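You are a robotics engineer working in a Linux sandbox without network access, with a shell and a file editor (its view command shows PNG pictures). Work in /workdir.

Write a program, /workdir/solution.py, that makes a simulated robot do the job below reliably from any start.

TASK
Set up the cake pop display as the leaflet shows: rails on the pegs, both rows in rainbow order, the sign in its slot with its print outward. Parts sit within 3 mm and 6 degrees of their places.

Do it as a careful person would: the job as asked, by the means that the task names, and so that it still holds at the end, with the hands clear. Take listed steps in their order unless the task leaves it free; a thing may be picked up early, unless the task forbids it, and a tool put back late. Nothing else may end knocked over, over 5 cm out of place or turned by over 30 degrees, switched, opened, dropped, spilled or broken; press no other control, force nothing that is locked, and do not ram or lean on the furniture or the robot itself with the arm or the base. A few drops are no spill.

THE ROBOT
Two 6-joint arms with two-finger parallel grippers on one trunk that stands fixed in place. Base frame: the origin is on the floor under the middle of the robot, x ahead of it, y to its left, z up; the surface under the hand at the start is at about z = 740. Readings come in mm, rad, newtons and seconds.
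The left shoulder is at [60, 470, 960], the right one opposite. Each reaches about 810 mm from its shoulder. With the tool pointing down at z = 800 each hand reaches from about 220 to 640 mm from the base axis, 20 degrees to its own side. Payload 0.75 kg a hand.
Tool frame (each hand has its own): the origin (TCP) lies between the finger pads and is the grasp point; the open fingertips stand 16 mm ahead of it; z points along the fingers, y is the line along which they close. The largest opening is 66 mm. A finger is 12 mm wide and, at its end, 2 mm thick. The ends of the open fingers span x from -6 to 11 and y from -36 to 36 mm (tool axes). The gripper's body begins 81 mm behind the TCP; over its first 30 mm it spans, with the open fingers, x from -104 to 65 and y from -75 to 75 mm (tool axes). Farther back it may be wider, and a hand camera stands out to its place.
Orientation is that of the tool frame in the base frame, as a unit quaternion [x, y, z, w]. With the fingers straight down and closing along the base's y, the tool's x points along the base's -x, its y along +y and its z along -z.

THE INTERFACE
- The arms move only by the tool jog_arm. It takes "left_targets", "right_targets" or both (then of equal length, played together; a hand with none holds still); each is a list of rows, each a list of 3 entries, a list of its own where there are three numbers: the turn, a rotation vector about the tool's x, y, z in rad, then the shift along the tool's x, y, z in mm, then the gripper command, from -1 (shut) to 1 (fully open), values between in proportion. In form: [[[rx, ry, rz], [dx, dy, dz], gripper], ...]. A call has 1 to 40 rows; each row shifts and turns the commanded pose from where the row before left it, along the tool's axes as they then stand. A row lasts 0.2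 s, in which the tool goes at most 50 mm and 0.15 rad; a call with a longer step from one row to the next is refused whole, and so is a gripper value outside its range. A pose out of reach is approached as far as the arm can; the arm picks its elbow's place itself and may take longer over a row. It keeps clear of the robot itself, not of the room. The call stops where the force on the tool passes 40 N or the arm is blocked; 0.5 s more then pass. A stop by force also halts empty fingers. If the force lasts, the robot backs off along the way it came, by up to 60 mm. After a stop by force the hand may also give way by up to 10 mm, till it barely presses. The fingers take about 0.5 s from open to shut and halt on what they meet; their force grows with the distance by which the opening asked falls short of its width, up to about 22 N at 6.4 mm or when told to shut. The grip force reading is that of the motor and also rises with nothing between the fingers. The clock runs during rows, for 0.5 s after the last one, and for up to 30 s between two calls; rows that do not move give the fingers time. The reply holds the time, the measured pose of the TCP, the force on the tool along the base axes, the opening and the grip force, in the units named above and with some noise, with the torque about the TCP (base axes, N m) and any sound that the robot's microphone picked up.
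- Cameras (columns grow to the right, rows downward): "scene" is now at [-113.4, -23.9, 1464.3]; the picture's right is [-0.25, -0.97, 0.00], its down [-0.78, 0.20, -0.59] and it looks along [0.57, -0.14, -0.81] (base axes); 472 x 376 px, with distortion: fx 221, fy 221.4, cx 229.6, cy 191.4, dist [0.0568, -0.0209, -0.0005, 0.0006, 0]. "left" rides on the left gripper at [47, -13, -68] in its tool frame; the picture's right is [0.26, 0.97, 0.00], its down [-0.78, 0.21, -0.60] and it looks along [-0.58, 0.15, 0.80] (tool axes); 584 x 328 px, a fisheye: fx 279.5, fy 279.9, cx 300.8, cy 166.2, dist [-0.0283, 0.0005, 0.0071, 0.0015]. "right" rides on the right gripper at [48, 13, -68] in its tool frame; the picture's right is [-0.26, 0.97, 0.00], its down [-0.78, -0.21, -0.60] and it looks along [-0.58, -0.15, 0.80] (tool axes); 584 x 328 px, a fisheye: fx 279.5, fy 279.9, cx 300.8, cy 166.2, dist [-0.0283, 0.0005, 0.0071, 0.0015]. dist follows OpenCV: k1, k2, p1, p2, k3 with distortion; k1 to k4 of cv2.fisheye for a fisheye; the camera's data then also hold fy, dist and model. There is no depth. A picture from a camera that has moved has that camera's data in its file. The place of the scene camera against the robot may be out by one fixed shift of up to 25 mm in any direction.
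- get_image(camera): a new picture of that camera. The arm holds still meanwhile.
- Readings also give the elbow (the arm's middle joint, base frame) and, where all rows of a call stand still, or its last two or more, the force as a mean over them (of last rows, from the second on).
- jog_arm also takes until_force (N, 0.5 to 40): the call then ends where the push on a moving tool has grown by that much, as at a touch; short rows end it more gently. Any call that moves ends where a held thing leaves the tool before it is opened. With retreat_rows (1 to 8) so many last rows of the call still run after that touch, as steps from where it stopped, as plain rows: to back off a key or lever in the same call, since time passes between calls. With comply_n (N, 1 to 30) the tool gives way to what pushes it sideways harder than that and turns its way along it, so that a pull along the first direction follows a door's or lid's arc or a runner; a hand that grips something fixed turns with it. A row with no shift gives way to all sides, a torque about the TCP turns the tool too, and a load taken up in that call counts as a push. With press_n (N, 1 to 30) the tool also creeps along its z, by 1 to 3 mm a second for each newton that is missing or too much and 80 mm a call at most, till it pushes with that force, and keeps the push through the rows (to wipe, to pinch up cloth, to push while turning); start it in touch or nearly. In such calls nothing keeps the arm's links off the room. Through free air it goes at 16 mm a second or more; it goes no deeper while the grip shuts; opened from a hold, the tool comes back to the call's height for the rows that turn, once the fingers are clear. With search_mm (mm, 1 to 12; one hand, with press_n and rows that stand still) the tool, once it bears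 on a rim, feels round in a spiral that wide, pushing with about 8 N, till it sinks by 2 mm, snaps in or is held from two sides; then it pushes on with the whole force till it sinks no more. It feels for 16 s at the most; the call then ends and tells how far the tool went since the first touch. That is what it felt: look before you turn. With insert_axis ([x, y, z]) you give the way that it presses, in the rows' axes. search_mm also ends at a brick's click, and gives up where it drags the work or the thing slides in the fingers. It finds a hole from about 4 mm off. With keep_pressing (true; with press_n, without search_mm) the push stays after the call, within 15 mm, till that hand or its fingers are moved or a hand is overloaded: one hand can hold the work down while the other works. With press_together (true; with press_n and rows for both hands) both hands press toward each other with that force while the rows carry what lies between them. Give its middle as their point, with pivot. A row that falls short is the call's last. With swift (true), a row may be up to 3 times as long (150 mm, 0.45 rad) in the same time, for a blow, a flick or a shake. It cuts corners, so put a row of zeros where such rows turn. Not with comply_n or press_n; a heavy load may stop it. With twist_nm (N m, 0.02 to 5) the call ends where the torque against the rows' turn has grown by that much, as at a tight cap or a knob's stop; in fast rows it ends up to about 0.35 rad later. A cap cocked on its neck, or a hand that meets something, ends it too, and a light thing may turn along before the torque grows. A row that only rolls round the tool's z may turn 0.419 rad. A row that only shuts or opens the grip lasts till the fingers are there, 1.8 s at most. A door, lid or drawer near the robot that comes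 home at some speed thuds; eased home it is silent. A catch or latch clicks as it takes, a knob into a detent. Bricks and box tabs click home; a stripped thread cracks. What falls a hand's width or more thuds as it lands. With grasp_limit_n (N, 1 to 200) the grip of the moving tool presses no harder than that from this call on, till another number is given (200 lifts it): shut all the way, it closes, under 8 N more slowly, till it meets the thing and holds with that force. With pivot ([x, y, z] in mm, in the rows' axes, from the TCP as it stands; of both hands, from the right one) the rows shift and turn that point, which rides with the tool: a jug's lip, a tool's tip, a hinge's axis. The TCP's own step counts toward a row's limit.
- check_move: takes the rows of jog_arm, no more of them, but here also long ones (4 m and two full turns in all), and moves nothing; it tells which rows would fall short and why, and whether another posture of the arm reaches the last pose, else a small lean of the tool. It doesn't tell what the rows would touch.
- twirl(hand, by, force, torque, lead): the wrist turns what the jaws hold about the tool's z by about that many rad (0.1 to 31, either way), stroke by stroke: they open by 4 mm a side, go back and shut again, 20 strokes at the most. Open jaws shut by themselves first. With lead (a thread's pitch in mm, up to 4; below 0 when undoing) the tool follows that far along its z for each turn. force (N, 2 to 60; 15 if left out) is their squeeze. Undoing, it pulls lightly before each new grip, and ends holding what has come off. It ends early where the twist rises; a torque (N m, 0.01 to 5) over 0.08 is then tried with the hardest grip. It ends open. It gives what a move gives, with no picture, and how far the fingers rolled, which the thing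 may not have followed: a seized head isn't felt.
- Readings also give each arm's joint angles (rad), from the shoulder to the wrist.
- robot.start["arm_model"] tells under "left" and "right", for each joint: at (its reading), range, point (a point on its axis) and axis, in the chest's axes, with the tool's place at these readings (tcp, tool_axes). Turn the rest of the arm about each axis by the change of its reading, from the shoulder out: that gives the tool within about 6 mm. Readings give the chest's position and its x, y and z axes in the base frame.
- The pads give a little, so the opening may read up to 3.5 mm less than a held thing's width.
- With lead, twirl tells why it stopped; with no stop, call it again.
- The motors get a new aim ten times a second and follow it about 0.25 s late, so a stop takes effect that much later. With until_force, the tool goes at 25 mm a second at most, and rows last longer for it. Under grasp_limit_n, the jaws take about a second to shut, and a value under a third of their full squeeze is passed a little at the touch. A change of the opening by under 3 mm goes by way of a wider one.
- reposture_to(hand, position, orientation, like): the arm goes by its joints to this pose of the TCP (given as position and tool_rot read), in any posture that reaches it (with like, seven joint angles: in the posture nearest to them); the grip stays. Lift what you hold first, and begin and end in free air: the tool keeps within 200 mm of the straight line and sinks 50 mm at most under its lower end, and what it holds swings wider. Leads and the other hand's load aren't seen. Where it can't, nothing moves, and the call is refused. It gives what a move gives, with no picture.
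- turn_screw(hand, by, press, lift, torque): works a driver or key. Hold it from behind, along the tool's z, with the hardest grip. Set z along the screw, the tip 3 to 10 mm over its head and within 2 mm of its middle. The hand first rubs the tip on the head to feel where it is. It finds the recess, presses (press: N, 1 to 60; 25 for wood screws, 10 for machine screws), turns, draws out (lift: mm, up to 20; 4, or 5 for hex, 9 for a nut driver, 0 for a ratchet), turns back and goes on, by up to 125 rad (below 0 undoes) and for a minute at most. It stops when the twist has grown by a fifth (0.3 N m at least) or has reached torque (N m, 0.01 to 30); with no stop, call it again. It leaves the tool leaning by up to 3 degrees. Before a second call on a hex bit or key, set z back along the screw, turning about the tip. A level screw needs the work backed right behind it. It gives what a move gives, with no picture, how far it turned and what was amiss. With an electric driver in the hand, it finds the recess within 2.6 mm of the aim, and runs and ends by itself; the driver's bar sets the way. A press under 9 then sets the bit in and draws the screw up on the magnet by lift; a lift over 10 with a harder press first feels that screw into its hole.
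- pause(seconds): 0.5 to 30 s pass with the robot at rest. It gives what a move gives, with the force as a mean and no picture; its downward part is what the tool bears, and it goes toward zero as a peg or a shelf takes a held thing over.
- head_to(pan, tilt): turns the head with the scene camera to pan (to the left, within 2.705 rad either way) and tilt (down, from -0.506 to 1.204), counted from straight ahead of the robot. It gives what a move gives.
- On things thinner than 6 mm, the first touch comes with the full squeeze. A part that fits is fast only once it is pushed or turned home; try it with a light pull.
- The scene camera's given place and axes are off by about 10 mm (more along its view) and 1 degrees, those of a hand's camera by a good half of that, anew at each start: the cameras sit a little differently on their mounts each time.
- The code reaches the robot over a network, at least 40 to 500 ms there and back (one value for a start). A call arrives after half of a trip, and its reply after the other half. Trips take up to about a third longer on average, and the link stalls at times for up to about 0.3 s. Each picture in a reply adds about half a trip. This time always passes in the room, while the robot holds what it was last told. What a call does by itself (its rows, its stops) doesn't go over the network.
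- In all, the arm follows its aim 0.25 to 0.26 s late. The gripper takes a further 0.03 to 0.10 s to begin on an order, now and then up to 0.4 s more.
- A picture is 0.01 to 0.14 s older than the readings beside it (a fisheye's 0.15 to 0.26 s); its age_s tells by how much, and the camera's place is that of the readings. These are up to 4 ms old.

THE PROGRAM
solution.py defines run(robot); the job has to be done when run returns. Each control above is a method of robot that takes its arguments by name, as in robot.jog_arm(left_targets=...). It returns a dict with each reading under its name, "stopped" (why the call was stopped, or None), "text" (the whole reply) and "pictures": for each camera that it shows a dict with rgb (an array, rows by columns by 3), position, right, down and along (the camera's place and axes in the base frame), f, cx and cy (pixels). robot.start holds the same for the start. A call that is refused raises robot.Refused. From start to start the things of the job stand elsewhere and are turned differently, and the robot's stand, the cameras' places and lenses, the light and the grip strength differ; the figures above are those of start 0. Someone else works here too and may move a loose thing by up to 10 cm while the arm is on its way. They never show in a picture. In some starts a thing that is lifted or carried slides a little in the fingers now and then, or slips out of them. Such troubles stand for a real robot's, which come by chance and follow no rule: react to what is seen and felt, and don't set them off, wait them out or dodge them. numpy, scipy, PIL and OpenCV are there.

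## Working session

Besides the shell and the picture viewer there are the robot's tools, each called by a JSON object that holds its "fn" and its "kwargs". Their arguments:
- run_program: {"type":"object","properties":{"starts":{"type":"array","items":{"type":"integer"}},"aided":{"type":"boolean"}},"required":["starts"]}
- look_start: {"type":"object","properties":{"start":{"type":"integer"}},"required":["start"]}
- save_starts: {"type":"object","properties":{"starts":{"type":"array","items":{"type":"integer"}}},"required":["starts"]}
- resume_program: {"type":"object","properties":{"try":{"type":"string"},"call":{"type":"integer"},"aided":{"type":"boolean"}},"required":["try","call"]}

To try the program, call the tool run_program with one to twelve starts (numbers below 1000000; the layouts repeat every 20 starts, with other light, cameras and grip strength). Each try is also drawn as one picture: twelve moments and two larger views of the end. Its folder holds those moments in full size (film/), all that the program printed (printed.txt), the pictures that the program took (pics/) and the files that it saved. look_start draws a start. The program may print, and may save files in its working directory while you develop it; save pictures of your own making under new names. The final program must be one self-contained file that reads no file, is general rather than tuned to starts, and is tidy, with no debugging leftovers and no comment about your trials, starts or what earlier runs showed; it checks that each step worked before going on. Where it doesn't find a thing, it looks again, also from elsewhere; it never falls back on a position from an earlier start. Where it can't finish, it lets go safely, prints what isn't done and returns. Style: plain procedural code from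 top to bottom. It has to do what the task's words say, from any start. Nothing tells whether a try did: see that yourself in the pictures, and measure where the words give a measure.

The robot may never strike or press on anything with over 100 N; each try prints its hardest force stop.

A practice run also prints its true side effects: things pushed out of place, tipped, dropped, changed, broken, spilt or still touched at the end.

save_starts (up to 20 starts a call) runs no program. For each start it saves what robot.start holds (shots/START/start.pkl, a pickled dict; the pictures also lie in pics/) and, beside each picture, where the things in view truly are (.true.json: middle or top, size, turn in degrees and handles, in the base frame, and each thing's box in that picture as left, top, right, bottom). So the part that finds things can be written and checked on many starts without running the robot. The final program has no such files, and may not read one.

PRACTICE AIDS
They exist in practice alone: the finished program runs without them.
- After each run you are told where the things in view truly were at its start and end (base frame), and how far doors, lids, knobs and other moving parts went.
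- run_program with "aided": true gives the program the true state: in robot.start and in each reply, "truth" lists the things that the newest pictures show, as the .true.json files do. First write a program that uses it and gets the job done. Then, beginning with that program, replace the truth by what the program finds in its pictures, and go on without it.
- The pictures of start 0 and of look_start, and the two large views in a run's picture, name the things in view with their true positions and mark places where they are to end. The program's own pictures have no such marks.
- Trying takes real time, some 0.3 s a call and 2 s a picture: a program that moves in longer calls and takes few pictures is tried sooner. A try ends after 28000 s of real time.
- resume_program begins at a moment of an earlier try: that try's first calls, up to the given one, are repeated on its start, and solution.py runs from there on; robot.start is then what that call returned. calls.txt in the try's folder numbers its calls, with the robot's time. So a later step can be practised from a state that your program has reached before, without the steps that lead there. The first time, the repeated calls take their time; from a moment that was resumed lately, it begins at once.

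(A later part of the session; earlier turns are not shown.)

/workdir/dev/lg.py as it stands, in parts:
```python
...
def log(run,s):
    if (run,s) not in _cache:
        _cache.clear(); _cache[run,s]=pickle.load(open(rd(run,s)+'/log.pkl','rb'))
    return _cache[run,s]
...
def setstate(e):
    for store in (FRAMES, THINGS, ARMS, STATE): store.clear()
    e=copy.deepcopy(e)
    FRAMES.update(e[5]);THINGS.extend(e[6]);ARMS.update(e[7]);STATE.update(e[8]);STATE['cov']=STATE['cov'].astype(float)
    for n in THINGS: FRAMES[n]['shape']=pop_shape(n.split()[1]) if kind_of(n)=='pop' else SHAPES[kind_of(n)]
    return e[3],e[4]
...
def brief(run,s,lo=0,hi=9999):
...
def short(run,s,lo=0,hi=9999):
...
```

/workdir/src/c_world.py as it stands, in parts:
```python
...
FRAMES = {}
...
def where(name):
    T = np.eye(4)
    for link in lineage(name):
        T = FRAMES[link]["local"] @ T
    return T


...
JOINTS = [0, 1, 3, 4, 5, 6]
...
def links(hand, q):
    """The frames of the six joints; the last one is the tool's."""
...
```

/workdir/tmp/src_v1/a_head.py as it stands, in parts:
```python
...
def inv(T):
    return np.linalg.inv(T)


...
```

View /workdir/tmp/m.png

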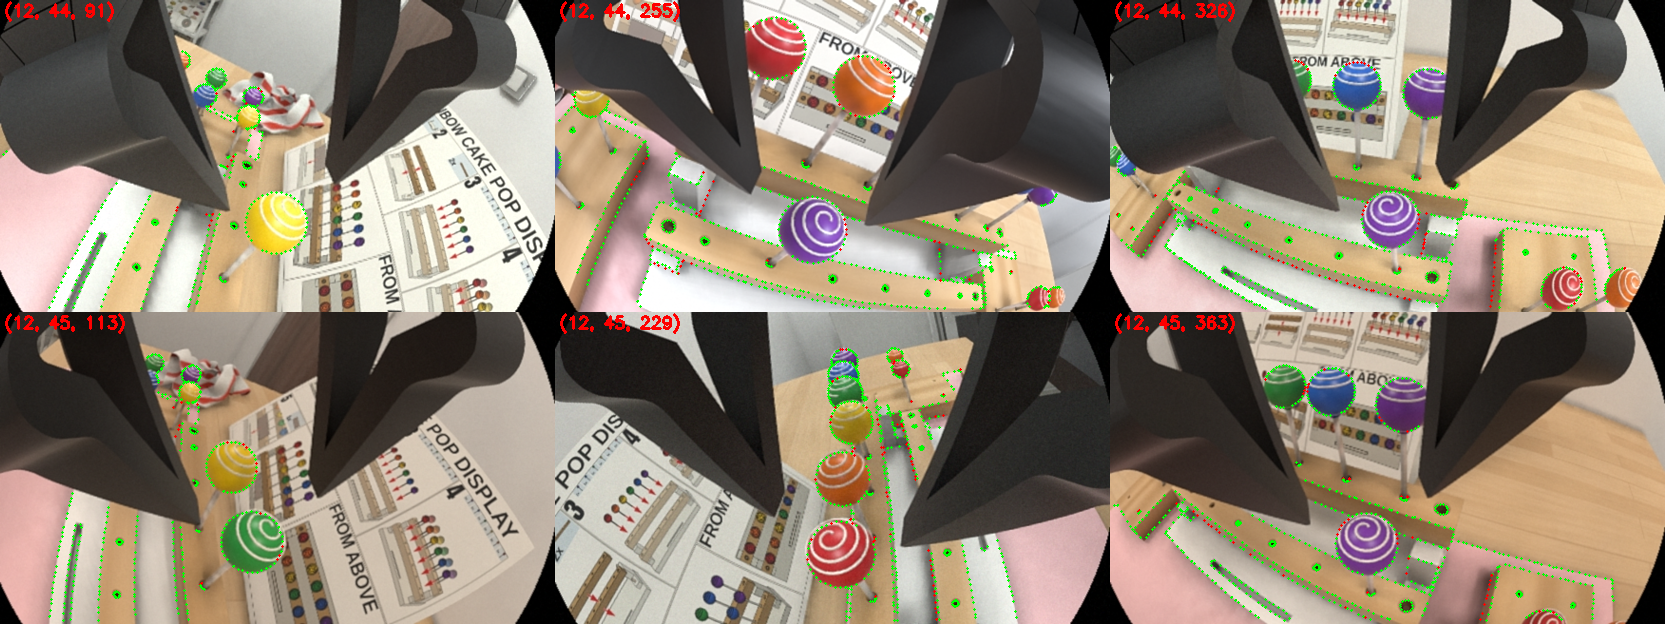

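```bash
cd /workdir/dev; cat >> lg.py <<'E'
def calls(run,s,lo,hi):
    for e in log(run,s):
        if e[2]=='call' and e[3]=='jog_arm' and lo<=e[0]<=hi:
            h='left' if 'left_targets' in e[4] else 'right'
            print(e[0],e[1],h,e[4][h+'_targets'],*[e[5][h+k] for k in ('_position','_finger_gap','_force')],np.array(e[5][h+'_joint angles'])[JOINTS])
E
python - <<'E'
exec(open('lg.py').read())
calls(12,47,466,475);calls(12,51,447,453)
for s,lo,hi in((47,472,473),(51,452,453)):
  for e in log(12,s):
    if e[2]=='drive' and lo<=e[0]<=hi: print(e[0],e[4],e[5],e[6])
for s in (26,40,42,44,45,47,50,51,55,57,59):
    L=log(12,s);out=[]
    for i,e in enumerate(L):
        if e[2]=='bring': b=e
        if e[2]=='gap' and 'pop' in b[3]:
            d=[x for x in L[i:] if x[2]=='drive'][0];st=[x for x in L[:i] if x[2]=='state'][-1];setstate(st)
            h=d[3];loc=inv(where(h))@where(b[3]);T=[links(h,q)[5]@loc for q in d[4:7]]
            out.append('%s%s%.0f/%.0f/%.0f'%('*'*('rail' in FRAMES[b[3]]['parent']),h[0],np.linalg.norm((T[2]-T[1])[:2,3]),(T[2]-T[1])[2,3],1000*np.linalg.norm((T[2]-T[1])[:3,2])))
    print(s,*out)
E
```

```text
466 557.4 left 5 [459.1, 42.5, 930.0] 52.5 [7.4, -9.7, -0.1] [ 0.86  0.65  1.07 -0.12  1.12 -0.3 ]
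468 559.1 left 3 [465.6, 40.9, 917.2] 52.5 [-1.1, 2.0, 0.7] [ 0.84  0.67  1.07 -0.11  1.09 -0.31]
469 560.4 left 3 [471.9, 39.5, 892.3] 52.5 [-6.5, 6.5, 0.3] [ 0.84  0.72  1.06 -0.1   1.05 -0.31]
471 563.8 left 2 [473.2, 38.4, 892.1] 27.8 [-7.8, 7.9, 0.3] [ 0.84  0.73  1.05 -0.1   1.06 -0.31]
472 565.4 left 5 [464.3, 32.0, 917.2] 27.5 [3.0, -5.5, -8.3] [ 0.85  0.71  0.99 -0.09  1.15 -0.32]
473 567.0 left 6 [447.8, 24.7, 930.9] 27.5 [-1.0, 0.5, -1.0] [ 0.89  0.68  1.   -0.1   1.18 -0.44]
474 568.2 left 3 [444.7, 25.1, 932.7] 27.5 [10.0, -13.6, -3.2] [ 0.89  0.67  1.01 -0.1   1.17 -0.43]
475 570.0 left 3 [446.2, 26.6, 949.1] 16.8 [-2.2, 2.0, -0.2] [ 0.89  0.67  0.96 -0.1   1.23 -0.44]
448 545.1 right 4 [473.5, -164.5, 914.6] 52.3 [0.4, 0.0, 2.2] [ 0.66  0.46  1.43 -0.07  1.03  0.09]
449 546.5 right 3 [476.5, -161.7, 889.3] 52.3 [0.5, -0.7, 3.2] [ 0.66  0.5   1.45 -0.07  0.98  0.09]
451 549.7 right 2 [474.9, -162.1, 886.1] 28.3 [-5.0, -5.2, 0.2] [ 0.66  0.5   1.45 -0.07  0.98  0.09]
452 551.4 right 5 [470.1, -155.0, 918.2] 28.1 [2.3, 3.8, -7.2] [ 0.67  0.47  1.39 -0.06  1.08  0.09]
453 553.1 right 5 [470.7, -161.9, 991.7] 17.9 [-3.2, -1.8, 0.2] [ 0.67  0.34  1.36 -0.08  1.14  0.1 ]
472 [-0.84  0.92  0.86  0.11  1.06  0.31] [-0.84  0.9   0.79  0.1   1.15  0.32] [-0.85  0.91  0.79  0.09  1.15  0.32]
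452 [ 0.66  0.7   1.25 -0.07  0.98  0.09] [ 0.66  0.66  1.2  -0.07  1.08  0.1 ] [ 0.67  0.67  1.19 -0.06  1.08  0.09]
26 r2/-3/8 r4/-4/12 r2/-2/6 r2/-1/5 l2/-1/5 l1/-2/2 l2/-1/5 *r2/-4/8 r2/-1/2 r1/-1/2 l1/-1/5 l1/-1/3 l1/-2/7
40 r2/-1/7 r2/-3/8 r2/-1/5 r2/-1/7 l2/-1/5 l2/-1/7 l2/-1/2 *r1/-1/7 r0/-0/6 r2/-1/10 l2/-1/4 l1/0/5 l1/-2/5
42 r2/-1/5 r2/-1/4 r2/0/9 r1/-1/3 l3/-2/7 l3/-2/8 l2/-5/8 *r2/-1/9 r1/-0/2 r1/-2/5 l2/-2/5 l1/-1/5 l1/-2/9
44 r0/-0/1 r2/-2/8 r0/0/2 r2/-0/4 l1/-2/6 l2/-3/5 l1/-3/3 *r1/-2/6 *r1/-1/5 *r1/-0/4 *r0/1/2 r1/0/5 r2/-2/7 l1/-1/6 l1/-2/2 l1/-3/9
45 r1/-1/4 r2/-4/8 r2/-1/7 r1/-0/3 l2/-1/6 l2/-0/5 l1/-3/5 *r2/-1/8 *r1/-3/2 *r2/-1/4 *r0/-0/1 *r0/-1/1 *r0/-0/0 *r1/-0/1 *r1/-0/3 r1/2/6 r1/-1/5 l1/-1/2 l1/-2/3 l2/-2/6
47 r1/-0/7 r1/-0/7 r2/0/10 r1/-1/5 l2/-0/5 l2/-2/6 l1/-0/3 l1/-2/6 l2/-2/5 l1/-0/4 r1/1/2 r1/-1/4 *l1/-2/6 *l12/-10/18
50 r2/0/7 r1/-0/5 *r1/-0/1 r2/-0/4 r0/-0/2 l1/-0/4 l2/-2/3 l1/-2/6 *r1/-3/5 *r1/-3/6 *r1/-1/5 *r1/-2/1 *r1/-0/2 r1/-0/3 *l2/-4/9 l1/-1/2
51 r2/-1/7 r3/-3/9 r3/-1/10 *r2/0/7 r2/-2/4 l2/-2/1 l2/-1/5 *l1/-1/4 l1/-1/3 *r0/-1/1 *r0/-1/3 *r0/-0/1 *r0/-1/4 *r0/1/3 *r10/-2/9
55 r2/-2/4 r2/-3/5 r2/2/6 r2/2/9 l1/-1/3 l3/-3/10 *l2/-3/4 l1/-2/5 *r1/-1/6 r2/1/1 r1/-3/1 l1/1/3 l1/-2/4 l1/-2/5
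57 r2/-2/8 r2/-2/4 r2/-1/9 r0/-1/1 l1/0/1 l0/-0/2 l2/-0/4 *r0/-3/5 *r0/-3/3 *r1/-1/3 *r2/-1/4 *r1/-0/4
59 r2/-0/6 r2/-2/10 r1/-0/2 r1/-1/4 l1/1/3 l1/-1/2 l1/-3/5 *r0/-3/5 r2/-0/2 r1/-2/4 l1/-1/2 l2/-2/2 l1/-3/5
```

```bash
cd /workdir/dev; cat t_tip.py; python - <<'E'
exec(open('lg.py').read())
short(12,40,405,460);short(12,42,475,621);brief(12,42,560,621);short(12,55,0,150)
E
```

```text
exec(open('lg.py').read())
ims=[];T=[]
for run,s in eval(sys.argv[1]):
    for n in looks(run,s):
        c,w=state(run,s,n)
        if len(w)!=2 or 'pop' not in w[0]: continue
        if where(w[0])[2,3]-where(w[1])[2,3]>60: continue
        p=getpic(run,s,n);unsettle(w[0],.01,1);sh=align(p,THINGS,screens_for(c))
        ok=find_tip(p,w[0],where(w[1])[2,3]+25);t=STATE['tip']
        uv=t[5].mean(0);sc=2.5
        im=cv2.resize(cv2.getRectSubPix(p['rgb'],(44,44),tuple(map(float,uv))),None,fx=sc,fy=sc,interpolation=cv2.INTER_CUBIC)
        for u in t[5]: cv2.circle(im,tuple(np.round(((u-uv+22)*sc-.5)*16).astype(int).tolist()),10,(0,255,0) if ok else (255,0,0),-1,8,4)
        cv2.putText(im,'%d/%d %d'%(s,n,100*sh[w[0]]),(1,10),0,.38,(0,0,160));cv2.putText(im,'%d %d %d d%.1f'%(100*t[0],100*t[3],100*t[2],np.hypot(*t[4][:2])),(1,106),0,.38,(0,0,160))
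        T.append((sh[w[0]],sh[w[1]],t[0],t[3]))
        if not ok or np.hypot(*t[4][:2])>2.5 or t[3]<.06 or min(T[-1][:2])<.55: ims.append(im)
mont(ims,15,'../tmp/m.png',1)
print(np.percentile(T,[0,3,10,50],axis=0))
40  75. 75. 75.... 72. 71 #416bit(0.5,-0.3,4.6). 76. #421fre(-2.4,-1.8,-1.3). 63 #423sea(-0.1,-0.0,1.2)
#423 t478 pop yellow 1 l6:. 77.. 89 gap28.3.. 82. 87. 85. 87 #438bit(-0.5,1.2,6.2). 88. 87 #442bit(4.5,-19.5,3.9). 90. 90. 87 #448bit(-0.3,-2.7,6.6). 90. 91... 87. 86 #458bit(0.7,0.5,6.2). 84
42  88.. 91. 90 #480bit(-14.0,-16.6,1.9). 88... 87. 93. 91. 93. 88 #494bit(-14.3,-17.6,3.8). 93. 86 #498see(-13.0). 84 #500see(26.0). 85 [#502 the stick of pop yellow 2 can't be made out]... S[] lost[]. 83. 87.. 90. 85 #517bit(-0.5,0.2,4.6). 85.. #523fre(5.3,-4.0,-3.0)...... #533fre(3.3,-2.9,-0.6)...... #543fre(-1.5,-3.3,0.5). 90 #545sea(0.1,0.1,-2.6)
#545 t588 sign r0:.. 70.. 56 gap4.9... 73. 71. 70. 76 #565bit(2.0,-0.2,2.5,2.7,-0.2,1.9). 75...... 76. 75. 75 #582bit(-0.3,-1.0,-3.0,0.1,-1.0,-2.3). 75. 77... 76. 74 #596bit(-0.7,-1.0,-3.2,-0.5,-1.0,-1.9). 72. 75.. 76. 74. 76 #612bit(-2.0,-0.8,-2.4,-1.5,-0.8,-2.3) M#614 81 #614sli(-1.9,-0.5,12.1,-2.7,-0.5,13.6). 80 #616sea(-0.1,-0.2,0.5,-0.1,-0.2,1.0).. S[] lost[]
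42  L(-0.1,-0.1,5.1|0.1,0.0,0.0|1) 86/70 L(0.1,-0.2,5.2|0.1,0.0,-0.1|2) 83/76 #565bite(2.0,-0.2,2.5,2.7,-0.2,1.9) 82/75 L(3.5,-0.6,2.5|-0.0,0.0,0.3|11) L(-0.3,-0.8,8.5|-0.4,-0.0,0.3|10) L(0.3,0.5,2.5|-0.3,-0.0,0.5|13) L(-1.2,-1.6,3.6|-0.3,-0.0,0.1|3) L(-0.6,-0.3,2.1|-0.2,-0.0,0.2|4) L(-0.2,0.4,2.3|-0.2,-0.0,0.4|7) L(0.1,0.6,4.2|-0.2,-0.0,0.4|8) 87/76 L(-0.9,1.4,3.7|-0.1,0.0,0.4|8) L(-0.6,0.4,5.0|-0.2,-0.0,0.2|5) 84/75 L(0.4,-0.1,5.6|-0.2,-0.0,-0.2|5) 86/75 #582bite(-0.3,-1.0,-3.0,0.1,-1.0,-2.3) 82/75 L(-0.1,-0.7,7.7|-0.1,-0.0,-0.4|7) L(0.4,-0.1,5.8|-0.1,0.0,-0.4|8) 84/77 L(0.9,-0.3,6.1|-0.0,0.0,-0.5|9) L(1.0,-0.1,5.5|-0.1,0.0,-0.4|8) L(0.7,0.3,4.4|-0.1,-0.0,-0.3|6) L(0.5,-0.0,6.3|-0.2,-0.0,-0.3|5) 85/76 L(0.4,0.1,6.1|-0.1,-0.0,-0.3|7) 87/74 #596bite(-0.7,-1.0,-3.2,-0.5,-1.0,-1.9) 82/72 L(-0.3,-0.6,7.5|-0.1,0.0,-0.5|20) L(0.3,0.2,4.9|-0.1,0.0,-0.5|19) 87/75 L(-1.5,0.3,4.9|-0.1,0.0,-0.5|68) L(0.5,1.0,5.1|0.0,0.0,-0.1|2) L(-0.5,0.1,5.0|1) 85/76 L(-1.0,0.4,4.7|-0.1,-0.0,0.2|15) L(-0.6,0.4,4.9|-0.1,-0.0,0.2|14) 80/74 L(-0.8,0.3,4.9|-0.2,-0.0,0.2|18) 81/76 #612bite(-2.0,-0.8,-2.4,-1.5,-0.8,-2.3) [#614 missing left {'sign': (0.23)}] 81 [#614 slid [[-1.9 -0.5 12.1]
 [-2.7 -0.5 13.6]]] 80 #616seated(-0.1,-0.2,0.5,-0.1,-0.2,1.0) [#619 survey [] {'stand': (0.83), 'block 1': (0.94), 'block 2': (0.79), 'rest': (0.91)}] [#621 lost []]
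55 ..
#6 t7 rail 2 r3:. 91.. 93 gap27.3... 64. 70.. 65.. 65. 57 #30bit(0.4,0.8,5.2,1.4,0.8,3.1). 66... 66. 59 #41bit(-0.6,-0.6,3.1,0.3,-0.6,2.7). 64.... 66. 60 #53bit(0.3,0.5,7.5,0.6,0.5,6.0). 65. 75 #58sea(0.3,-0.1,-0.1,0.1,-0.1,-0.4)
#58 t56 rail 1 r7:.. 76.. 55 gap27.6... 70. 78..... 75. 74 #82bit(-0.3,0.2,5.6,0.1,0.2,6.4). 72. 89 #87sea(-0.4,-0.0,-0.7,-0.3,-0.0,-0.6)
#87 t89 pop yellow 2 r5:.. 74.. 71 gap28.2.. 83. 86.... 83. 84.... 74. 85..... 82..... 84.. 85. 81 #130bit(0.4,-0.1,1.4). 85. 84... 84. 68 #140bit(-0.1,0.1,2.3). 86.. 84. 85...
```

```bash
cd /workdir; ls . src dev; wc -l src/*.py; cat src/a_head.py src/b_model.py src/c_world.py
```

```text
.:
dev
pics
runs
shots
solution.py
src
start0
tmp

dev:
all.py
build.py
devlog.py
ed.py
fake.py
geo.py
kin.py
lg.py
mont.py
r1.py
r2.py
r3.py
t_b2.py
t_ball.py
t_dims.py
t_drv.py
t_err.py
t_find.py
t_fing.py
t_fit.py
t_fit2.py
t_fit3.py
t_fr.py
t_lean.py
t_q.py
t_reg.py
t_sg.py
t_sort.py
t_tip.py
t_tips.py
v.py
x1.py
x2.py
x3.py
xlib.py

src:
a_head.py
b_model.py
c_world.py
d_see.py
e_find.py
f_plan.py
g_move.py
h_job.py
   70 src/a_head.py
   94 src/b_model.py
  170 src/c_world.py
  313 src/d_see.py
  134 src/e_find.py
  191 src/f_plan.py
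   98 src/g_move.py
  444 src/h_job.py
 1514 total
"""Sets up the cake pop display: rails, back row, front row, sign.

The program keeps a 3-D model of the parts, of the cameras' mounts and of the
arms' errors. Every picture corrects that model along the edges it predicts.
Lengths are in mm; poses are 4 x 4 matrices.
"""
import itertools

import cv2
import numpy as np
from scipy.optimize import linear_sum_assignment
from scipy.spatial.transform import Rotation


def unit(v):
    v = np.asarray(v, float)
    return v / (np.linalg.norm(v, axis=-1, keepdims=True) + 1e-12)


def pose(shift=(0, 0, 0), turn=(0, 0, 0)):
    T = np.eye(4)
    T[:3, :3] = cv2.Rodrigues(np.array(turn, float))[0]
    T[:3, 3] = shift
    return T


def inv(T):
    return np.linalg.inv(T)


def turn_of(T):
    return Rotation.from_matrix(T[:3, :3]).as_rotvec()


def carry(T, points):
    return np.asarray(points, float) @ T[:3, :3].T + T[:3, 3]


def shifted(T, by):
    return pose(by) @ T


def from_axes(axes, position):
    u, _, vt = np.linalg.svd(np.column_stack(axes))
    T = pose(position)
    T[:3, :3] = u @ vt
    return T


def camera_pose(pic):
    return from_axes([pic["right"], pic["down"], pic["along"]], pic["position"])


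def project(pic, P):
    """Pixels of points given in the camera's frame."""
    k = pic["dist"]
    if pic["model"] == "fisheye":
        r = np.hypot(P[..., 0], P[..., 1]) + 1e-9
        a = np.arctan2(r, P[..., 2])
        s = np.minimum(a * a, 2.0)
        gain = a * (1 + s * (k[0] + s * (k[1] + s * (k[2] + s * k[3])))) / r
        x, y = P[..., 0] * gain, P[..., 1] * gain
    else:
        depth = np.maximum(P[..., 2], 1.0)
        a, b = P[..., 0] / depth, P[..., 1] / depth
        s = np.minimum(a * a + b * b, 3.0)
        gain = 1 + s * (k[0] + s * (k[1] + s * k[4]))
        x = a * gain + 2 * k[2] * a * b + k[3] * (s + 2 * a * a)
        y = b * gain + k[2] * (s + 2 * b * b) + 2 * k[3] * a * b
    return np.stack([pic["f"] * x + pic["cx"], pic["fy"] * y + pic["cy"]], -1)


# ---------------------------------------------------------------- the parts
# Each part's origin is the middle of its foot; x points away from the robot.

HANDS = ("left", "right")
CAMERAS = ("scene",) + HANDS
RAINBOW = {"red": (155, 63, 60), "orange": (188, 108, 64), "yellow": (200, 167, 60),
           "green": (67, 109, 63), "blue": (75, 96, 148), "purple": (107, 70, 121)}
TABLE, DARK = (205, 170, 125), (40, 25, 10)
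PINK = ((205, 160, 165), (160, 115, 120))
WOOD = ((200, 163, 118), (135, 98, 70))
WHITE = ((228, 226, 222), (175, 170, 165))
GREY = ((95, 93, 90),) * 2
PRINT = ((135, 90, 115),) * 2
ARCH = ((175, 105, 80),) * 2
BLACK = ((42, 40, 38),) * 2

BOARD_HEIGHT = 748
BALL_HEIGHT, BALL_RADIUS, STICK_RADIUS = 89.5, 14.3, 2.07
WOOD_TOP, HOLE_FLOOR, PEG_Y = 25, 5.5, 142
RAIL_SEATS = {"back": (46.4, 0, 75.3), "front": (-11.6, 0, 33.2)}
SIGN_SEAT = (-56.4, 0, 5)

CORNERS = np.array(list(itertools.product((0, 1), repeat=3)))
EDGES = [(i, i + b) for b in (1, 2, 4) for i in range(8) if not i & b]
FACES = np.array([[i for i in range(8) if bool(i & b) == side] for b in (4, 2, 1) for side in (False, True)])


def box(xs, ys, zs, colours):
    """Eight corners, with the colours of the top and of the sides."""
    spans = np.array([sorted(xs), sorted(ys), sorted(zs)], float)
    return spans[np.arange(3), CORNERS], colours


def arch_slice(low, high):
    """The part of the sign's printed rainbow between two angles."""
    angles = np.array([low, high])[CORNERS[:, 2]]
    return np.c_[-3.05 + 0.15 * CORNERS[:, 0], 33.5 + 17.8 * (2 * CORNERS[:, 1] - 1) * np.cos(angles),
                 17.3 + 18.2 * np.sin(angles)], ARCH


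SHAPES = {
    "board": {"boxes": [box((-160, 160), (-370, 370), (-8, 0), PINK)]},
    "stand": {
        "boxes": [box((-72, 72), (-155, 155), (0, 17.5), WHITE), box((-59.7, -53.1), (-55.7, 55.7), (14, 17.52), GREY)]
        + [box(xs, (s * 131, s * 153), (17.5, top), WHITE)
           for s in (1, -1) for xs, top in (((-34.8, 16.6), 33.2), ((16.6, 69.9), 75.3))],
        "rods": [((x, s * PEG_Y, z), (x, s * PEG_Y, z + 12.5), 3.7, (180, 140, 100))
                 for s in (1, -1) for x, _, z in RAIL_SEATS.values()]},
    "rail": {
        "boxes": [box((-13.9, 13.9), (-154.8, 154.8), (0, WOOD_TOP), WOOD)],
        "spots": [((0, 115 - 46 * i, WOOD_TOP - 1), 2.4) for i in range(6)]
        + [((0, s * PEG_Y, WOOD_TOP - 1.2), 4.3) for s in (1, -1)]},
    "block": {
        "boxes": [box((-85, 85), (-54.5, 54.5), (0, WOOD_TOP), WOOD)],
        "spots": [((x, y, WOOD_TOP - 1), 2.4) for x in (-60, 0, 60) for y in (-30, 30)]},
    "rest": {"boxes": [box((-22, 22), (-66, 66), (0, 16), WOOD)]},
    "sign": {
        "boxes": [box((-3, 3), (-55, 55), (0, 40), (WHITE[0], (215, 208, 203)))]
        + [box((-3.05, -2.9), word, (19.6, 32.8), PRINT) for word in ((9.7, -17.8), (-22, -50.5))]
        + [arch_slice(low, low + 0.44) for low in (0, 0.44, 0.88)]},
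}


def pop_shape(colour):
    ball = (0, 0, BALL_HEIGHT)
    return {"rods": [(ball, ball, BALL_RADIUS, RAINBOW[colour]),
                     ((0, 0, STICK_RADIUS), (0, 0, BALL_HEIGHT - BALL_RADIUS), STICK_RADIUS, (170, 160, 152))]}


def kind_of(name):
    return name.split()[0]


def hole_seats(holder):
    """The poses of pops in a rail or a block, from left to right."""
    return [pose((x, y, HOLE_FLOOR)) for (x, y, _), _ in SHAPES[kind_of(holder)]["spots"][:6]]


FINGER_END = [(16, -1.9, 8.1, 0, 1.3), (-22, -14.8, 15.9, 3.35, 17.4)]
FINGER_HULL = [(17, -2.7, 9, -0.8, 3.5), (-30, -19, 19, 3, 23), (-48, -28, 33, 3, 30), (-64, -28, 32, 4, 30)]
FINGER_ROOT = [(-20, -20, 21, 0, 21)] + FINGER_HULL[1:]


def fingers(gap, cuts):
    """Both fingers in the tool's frame, from cross-sections: z, two x, two y counted from the pad."""
    boxes = []
    for side in (1, -1):
        for front, back in zip(cuts, cuts[1:]):
            corners = [(cut[1 + i], side * (gap / 2 + cut[3 + j]), cut[0])
                       for i in (0, 1) for j in (0, 1) for cut in (back, front)]
            boxes.append((np.array(corners, float), BLACK))
    return {"boxes": boxes}


# ---------------------------------------------------------------- the model
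# A tree of frames. Each has six error terms (turn, shift) in one covariance.

FRAMES = {}
THINGS = []
LOST = []
ARMS = {}
STATE = {}


def new_terms(sigmas):
    n = len(STATE["cov"])
    terms = slice(n, n + len(sigmas))
    STATE["cov"] = np.pad(STATE["cov"], (0, len(sigmas)))
    STATE["cov"][terms, terms] = np.diag(np.square(sigmas))
    return terms


def set_frame(name, parent, local, sigmas=(0,) * 6, shape=None):
    """Puts a frame at a pose in its parent and forgets what was known of its error."""
    if name not in FRAMES:
        FRAMES[name] = {"terms": new_terms(np.zeros(6)), "shape": SHAPES.get(kind_of(name), {})}
    frame = FRAMES[name]
    frame.update(parent=parent, local=local, shape=shape or frame["shape"])
    STATE["cov"][frame["terms"], :] = 0
    STATE["cov"][:, frame["terms"]] = 0
    loosen(name, sigmas)


def loosen(name, sigmas):
    terms = FRAMES[name]["terms"]
    STATE["cov"][terms, terms] += np.diag(np.square(sigmas))


def lineage(name):
    while name:
        yield name
        name = FRAMES[name]["parent"]


def where(name):
    T = np.eye(4)
    for link in lineage(name):
        T = FRAMES[link]["local"] @ T
    return T


def correct(change):
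    for frame in FRAMES.values():
        d = change[frame["terms"]]
        frame["local"] = frame["local"] @ pose(d[3:], d[:3])
    for hand, arm in ARMS.items():
        arm["errors"] = arm["errors"] + change[arm["terms"]].reshape(2, 6)
        FRAMES[hand]["local"] = links(hand, true_joints(hand))[5]


def remember():
    return (STATE["cov"].copy(), {name: frame["local"] for name, frame in FRAMES.items()},
            {hand: arm["errors"] for hand, arm in ARMS.items()})


def restore(memory):
    cov, poses, errors = memory
    STATE["cov"] = np.pad(cov, (0, len(STATE["cov"]) - len(cov)))
    for name, local in poses.items():
        FRAMES[name]["local"] = local
    for hand in HANDS:
        ARMS[hand]["errors"] = errors[hand]


# ---------------------------------------------------------------- the arms
# A joint's true angle is its reading, a fixed offset and a part that wanders with the posture.

JOINTS = [0, 1, 3, 4, 5, 6]
AXES = (2, 1, 1, 2, 1, 2)
OFFSETS = np.array([0.025, 0.018, 0.025, 0.05, 0.04, 0.05])
WANDER = np.array([0.004, 0.005, 0.006, 0.008, 0.008, 0.008])
FRICTION = np.array([0.003, 0.017, 0.007, 0.005, 0.0035, 0.004])


def spin(axis, angles):
    T = np.tile(np.eye(4), np.shape(angles) + (1, 1))
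    i, j = (axis + 1) % 3, (axis + 2) % 3
    T[..., i, i] = T[..., j, j] = np.cos(angles)
    T[..., j, i], T[..., i, j] = np.sin(angles), -np.sin(angles)
    return T


def links(hand, q):
    """The frames of the six joints; the last one is the tool's."""
    upper, fore, wrist = ARMS[hand]["lengths"]
    T, frames = pose(ARMS[hand]["shoulder"]), []
    for j, length in enumerate((0, 0, upper, fore, 0, wrist)):
        T = T @ pose((0, 0, length)) @ spin(AXES[j], q[..., j])
        frames.append(T)
    return frames


def joints_for(hand, T):
    """The joint angles for tool poses. Out of reach, the elbow comes out straight."""
    upper, fore, wrist = ARMS[hand]["lengths"]
    x, y, z = np.moveaxis(T[..., :3, 3] - wrist * T[..., :3, 2] - ARMS[hand]["shoulder"], -1, 0)
    bend = np.arccos(np.clip((x * x + y * y + z * z - upper ** 2 - fore ** 2) / (2 * upper * fore), -1, 1))
    lift = np.arctan2(np.hypot(x, y), z) - np.arctan2(fore * np.sin(bend), upper + fore * np.cos(bend))
    waist = np.arctan2(y, x)
    M = spin(1, -lift - bend) @ spin(2, -waist) @ T
    return np.stack([waist, lift, bend, np.arctan2(M[..., 1, 2], M[..., 0, 2]),
                     np.arccos(np.clip(M[..., 2, 2], -1, 1)), np.arctan2(M[..., 2, 1], -M[..., 2, 0])], -1)


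def true_joints(hand):
    return ARMS[hand]["q"] + ARMS[hand]["errors"].sum(0)


def reach_to(hand, T):
    return np.linalg.norm(T[:2, 3] - ARMS[hand]["shoulder"][:2])


def joint_effects(hand, q, point):
    """For each joint, the turn of the tool and the shift of a point on it."""
    frames = links(hand, q)
    axes = np.array([T[:3, k] for T, k in zip(frames, AXES)])
    return axes, np.cross(axes, [point - T[:3, 3] for T in frames])


def error_jacobian(hand):
    tool = where(hand)
    turns, shifts = joint_effects(hand, true_joints(hand), tool[:3, 3])
    return np.tile(np.hstack([turns @ tool[:3, :3], shifts @ tool[:3, :3]]).T, 2)


def add_arm(hand, start):
    model = start["arm_model"][hand]
    points = np.array(model["point"], float) + start["chest position"]
    tool = from_axes(model["tool_axes"], np.add(model["tcp"], start["chest position"]))
    bones = np.diff([points[1], points[3], points[5], tool[:3, 3]], axis=0)
    arm = ARMS[hand] = {"shoulder": points[1], "lengths": np.linalg.norm(bones, axis=1)}
    q = joints_for(hand, tool)
    turns, shifts = joint_effects(hand, q, tool[:3, 3])
    signs = np.sign((turns * np.array(model["axis"])[JOINTS]).sum(1))
    terms = new_terms(np.r_[OFFSETS, WANDER])
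    arm.update(q=q, aim=q, signs=signs, zero=q - signs * np.array(model["at"])[JOINTS], terms=terms,
               errors=np.zeros((2, 6)), friction=FRICTION, opening=66, gap=66)
    offsets = slice(terms.start, terms.start + 6)
    STATE["cov"][offsets, offsets] = inv(np.diag(OFFSETS ** -2) + shifts @ shifts.T / 5 ** 2)


def arm_shape(hand):
    """The arm's links and the gripper's body in the tool's frame, as far as they hide things."""
    frames = links(hand, true_joints(hand))
    shoulder, elbow, wrist = carry(inv(frames[5]), [T[:3, 3] for T in frames[1:4]])
    return {"boxes": [box((-33, 33), (-82, 82), (-115, -62), BLACK), box((-106, 68), (-36, 36), (-128, -66), BLACK)],
            "rods": [(a, b, 45, BLACK[0]) for a, b in ((shoulder, elbow), (elbow, wrist), (wrist, (0, 0, -140)))]}


def take_readings(reply):
    for hand, arm in ARMS.items():
        q = arm["zero"] + arm["signs"] * np.array(reply[hand + "_joint angles"])[JOINTS]
        tcp = links(hand, q)[5][:3, 3]
        q += np.linalg.pinv(joint_effects(hand, q, tcp)[1].T) @ np.clip(reply[hand + "_position"] - tcp, -1, 1)
        kept = np.exp(-2 * np.linalg.norm(q - arm["q"]) - 0.02)
        wander = slice(arm["terms"].start + 6, arm["terms"].stop)
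        STATE["cov"][wander, :] *= kept
        STATE["cov"][:, wander] *= kept
        STATE["cov"][wander, wander] += np.diag((1 - kept ** 2) * WANDER ** 2)
        arm.update(q=q, gap=reply[hand + "_finger_gap"], errors=arm["errors"] * [[1], [kept]])
        set_frame(hand, None, links(hand, true_joints(hand))[5], shape=fingers(arm["gap"], FINGER_HULL))
        set_frame(hand + " arm", hand, np.eye(4), shape=arm_shape(hand))
```

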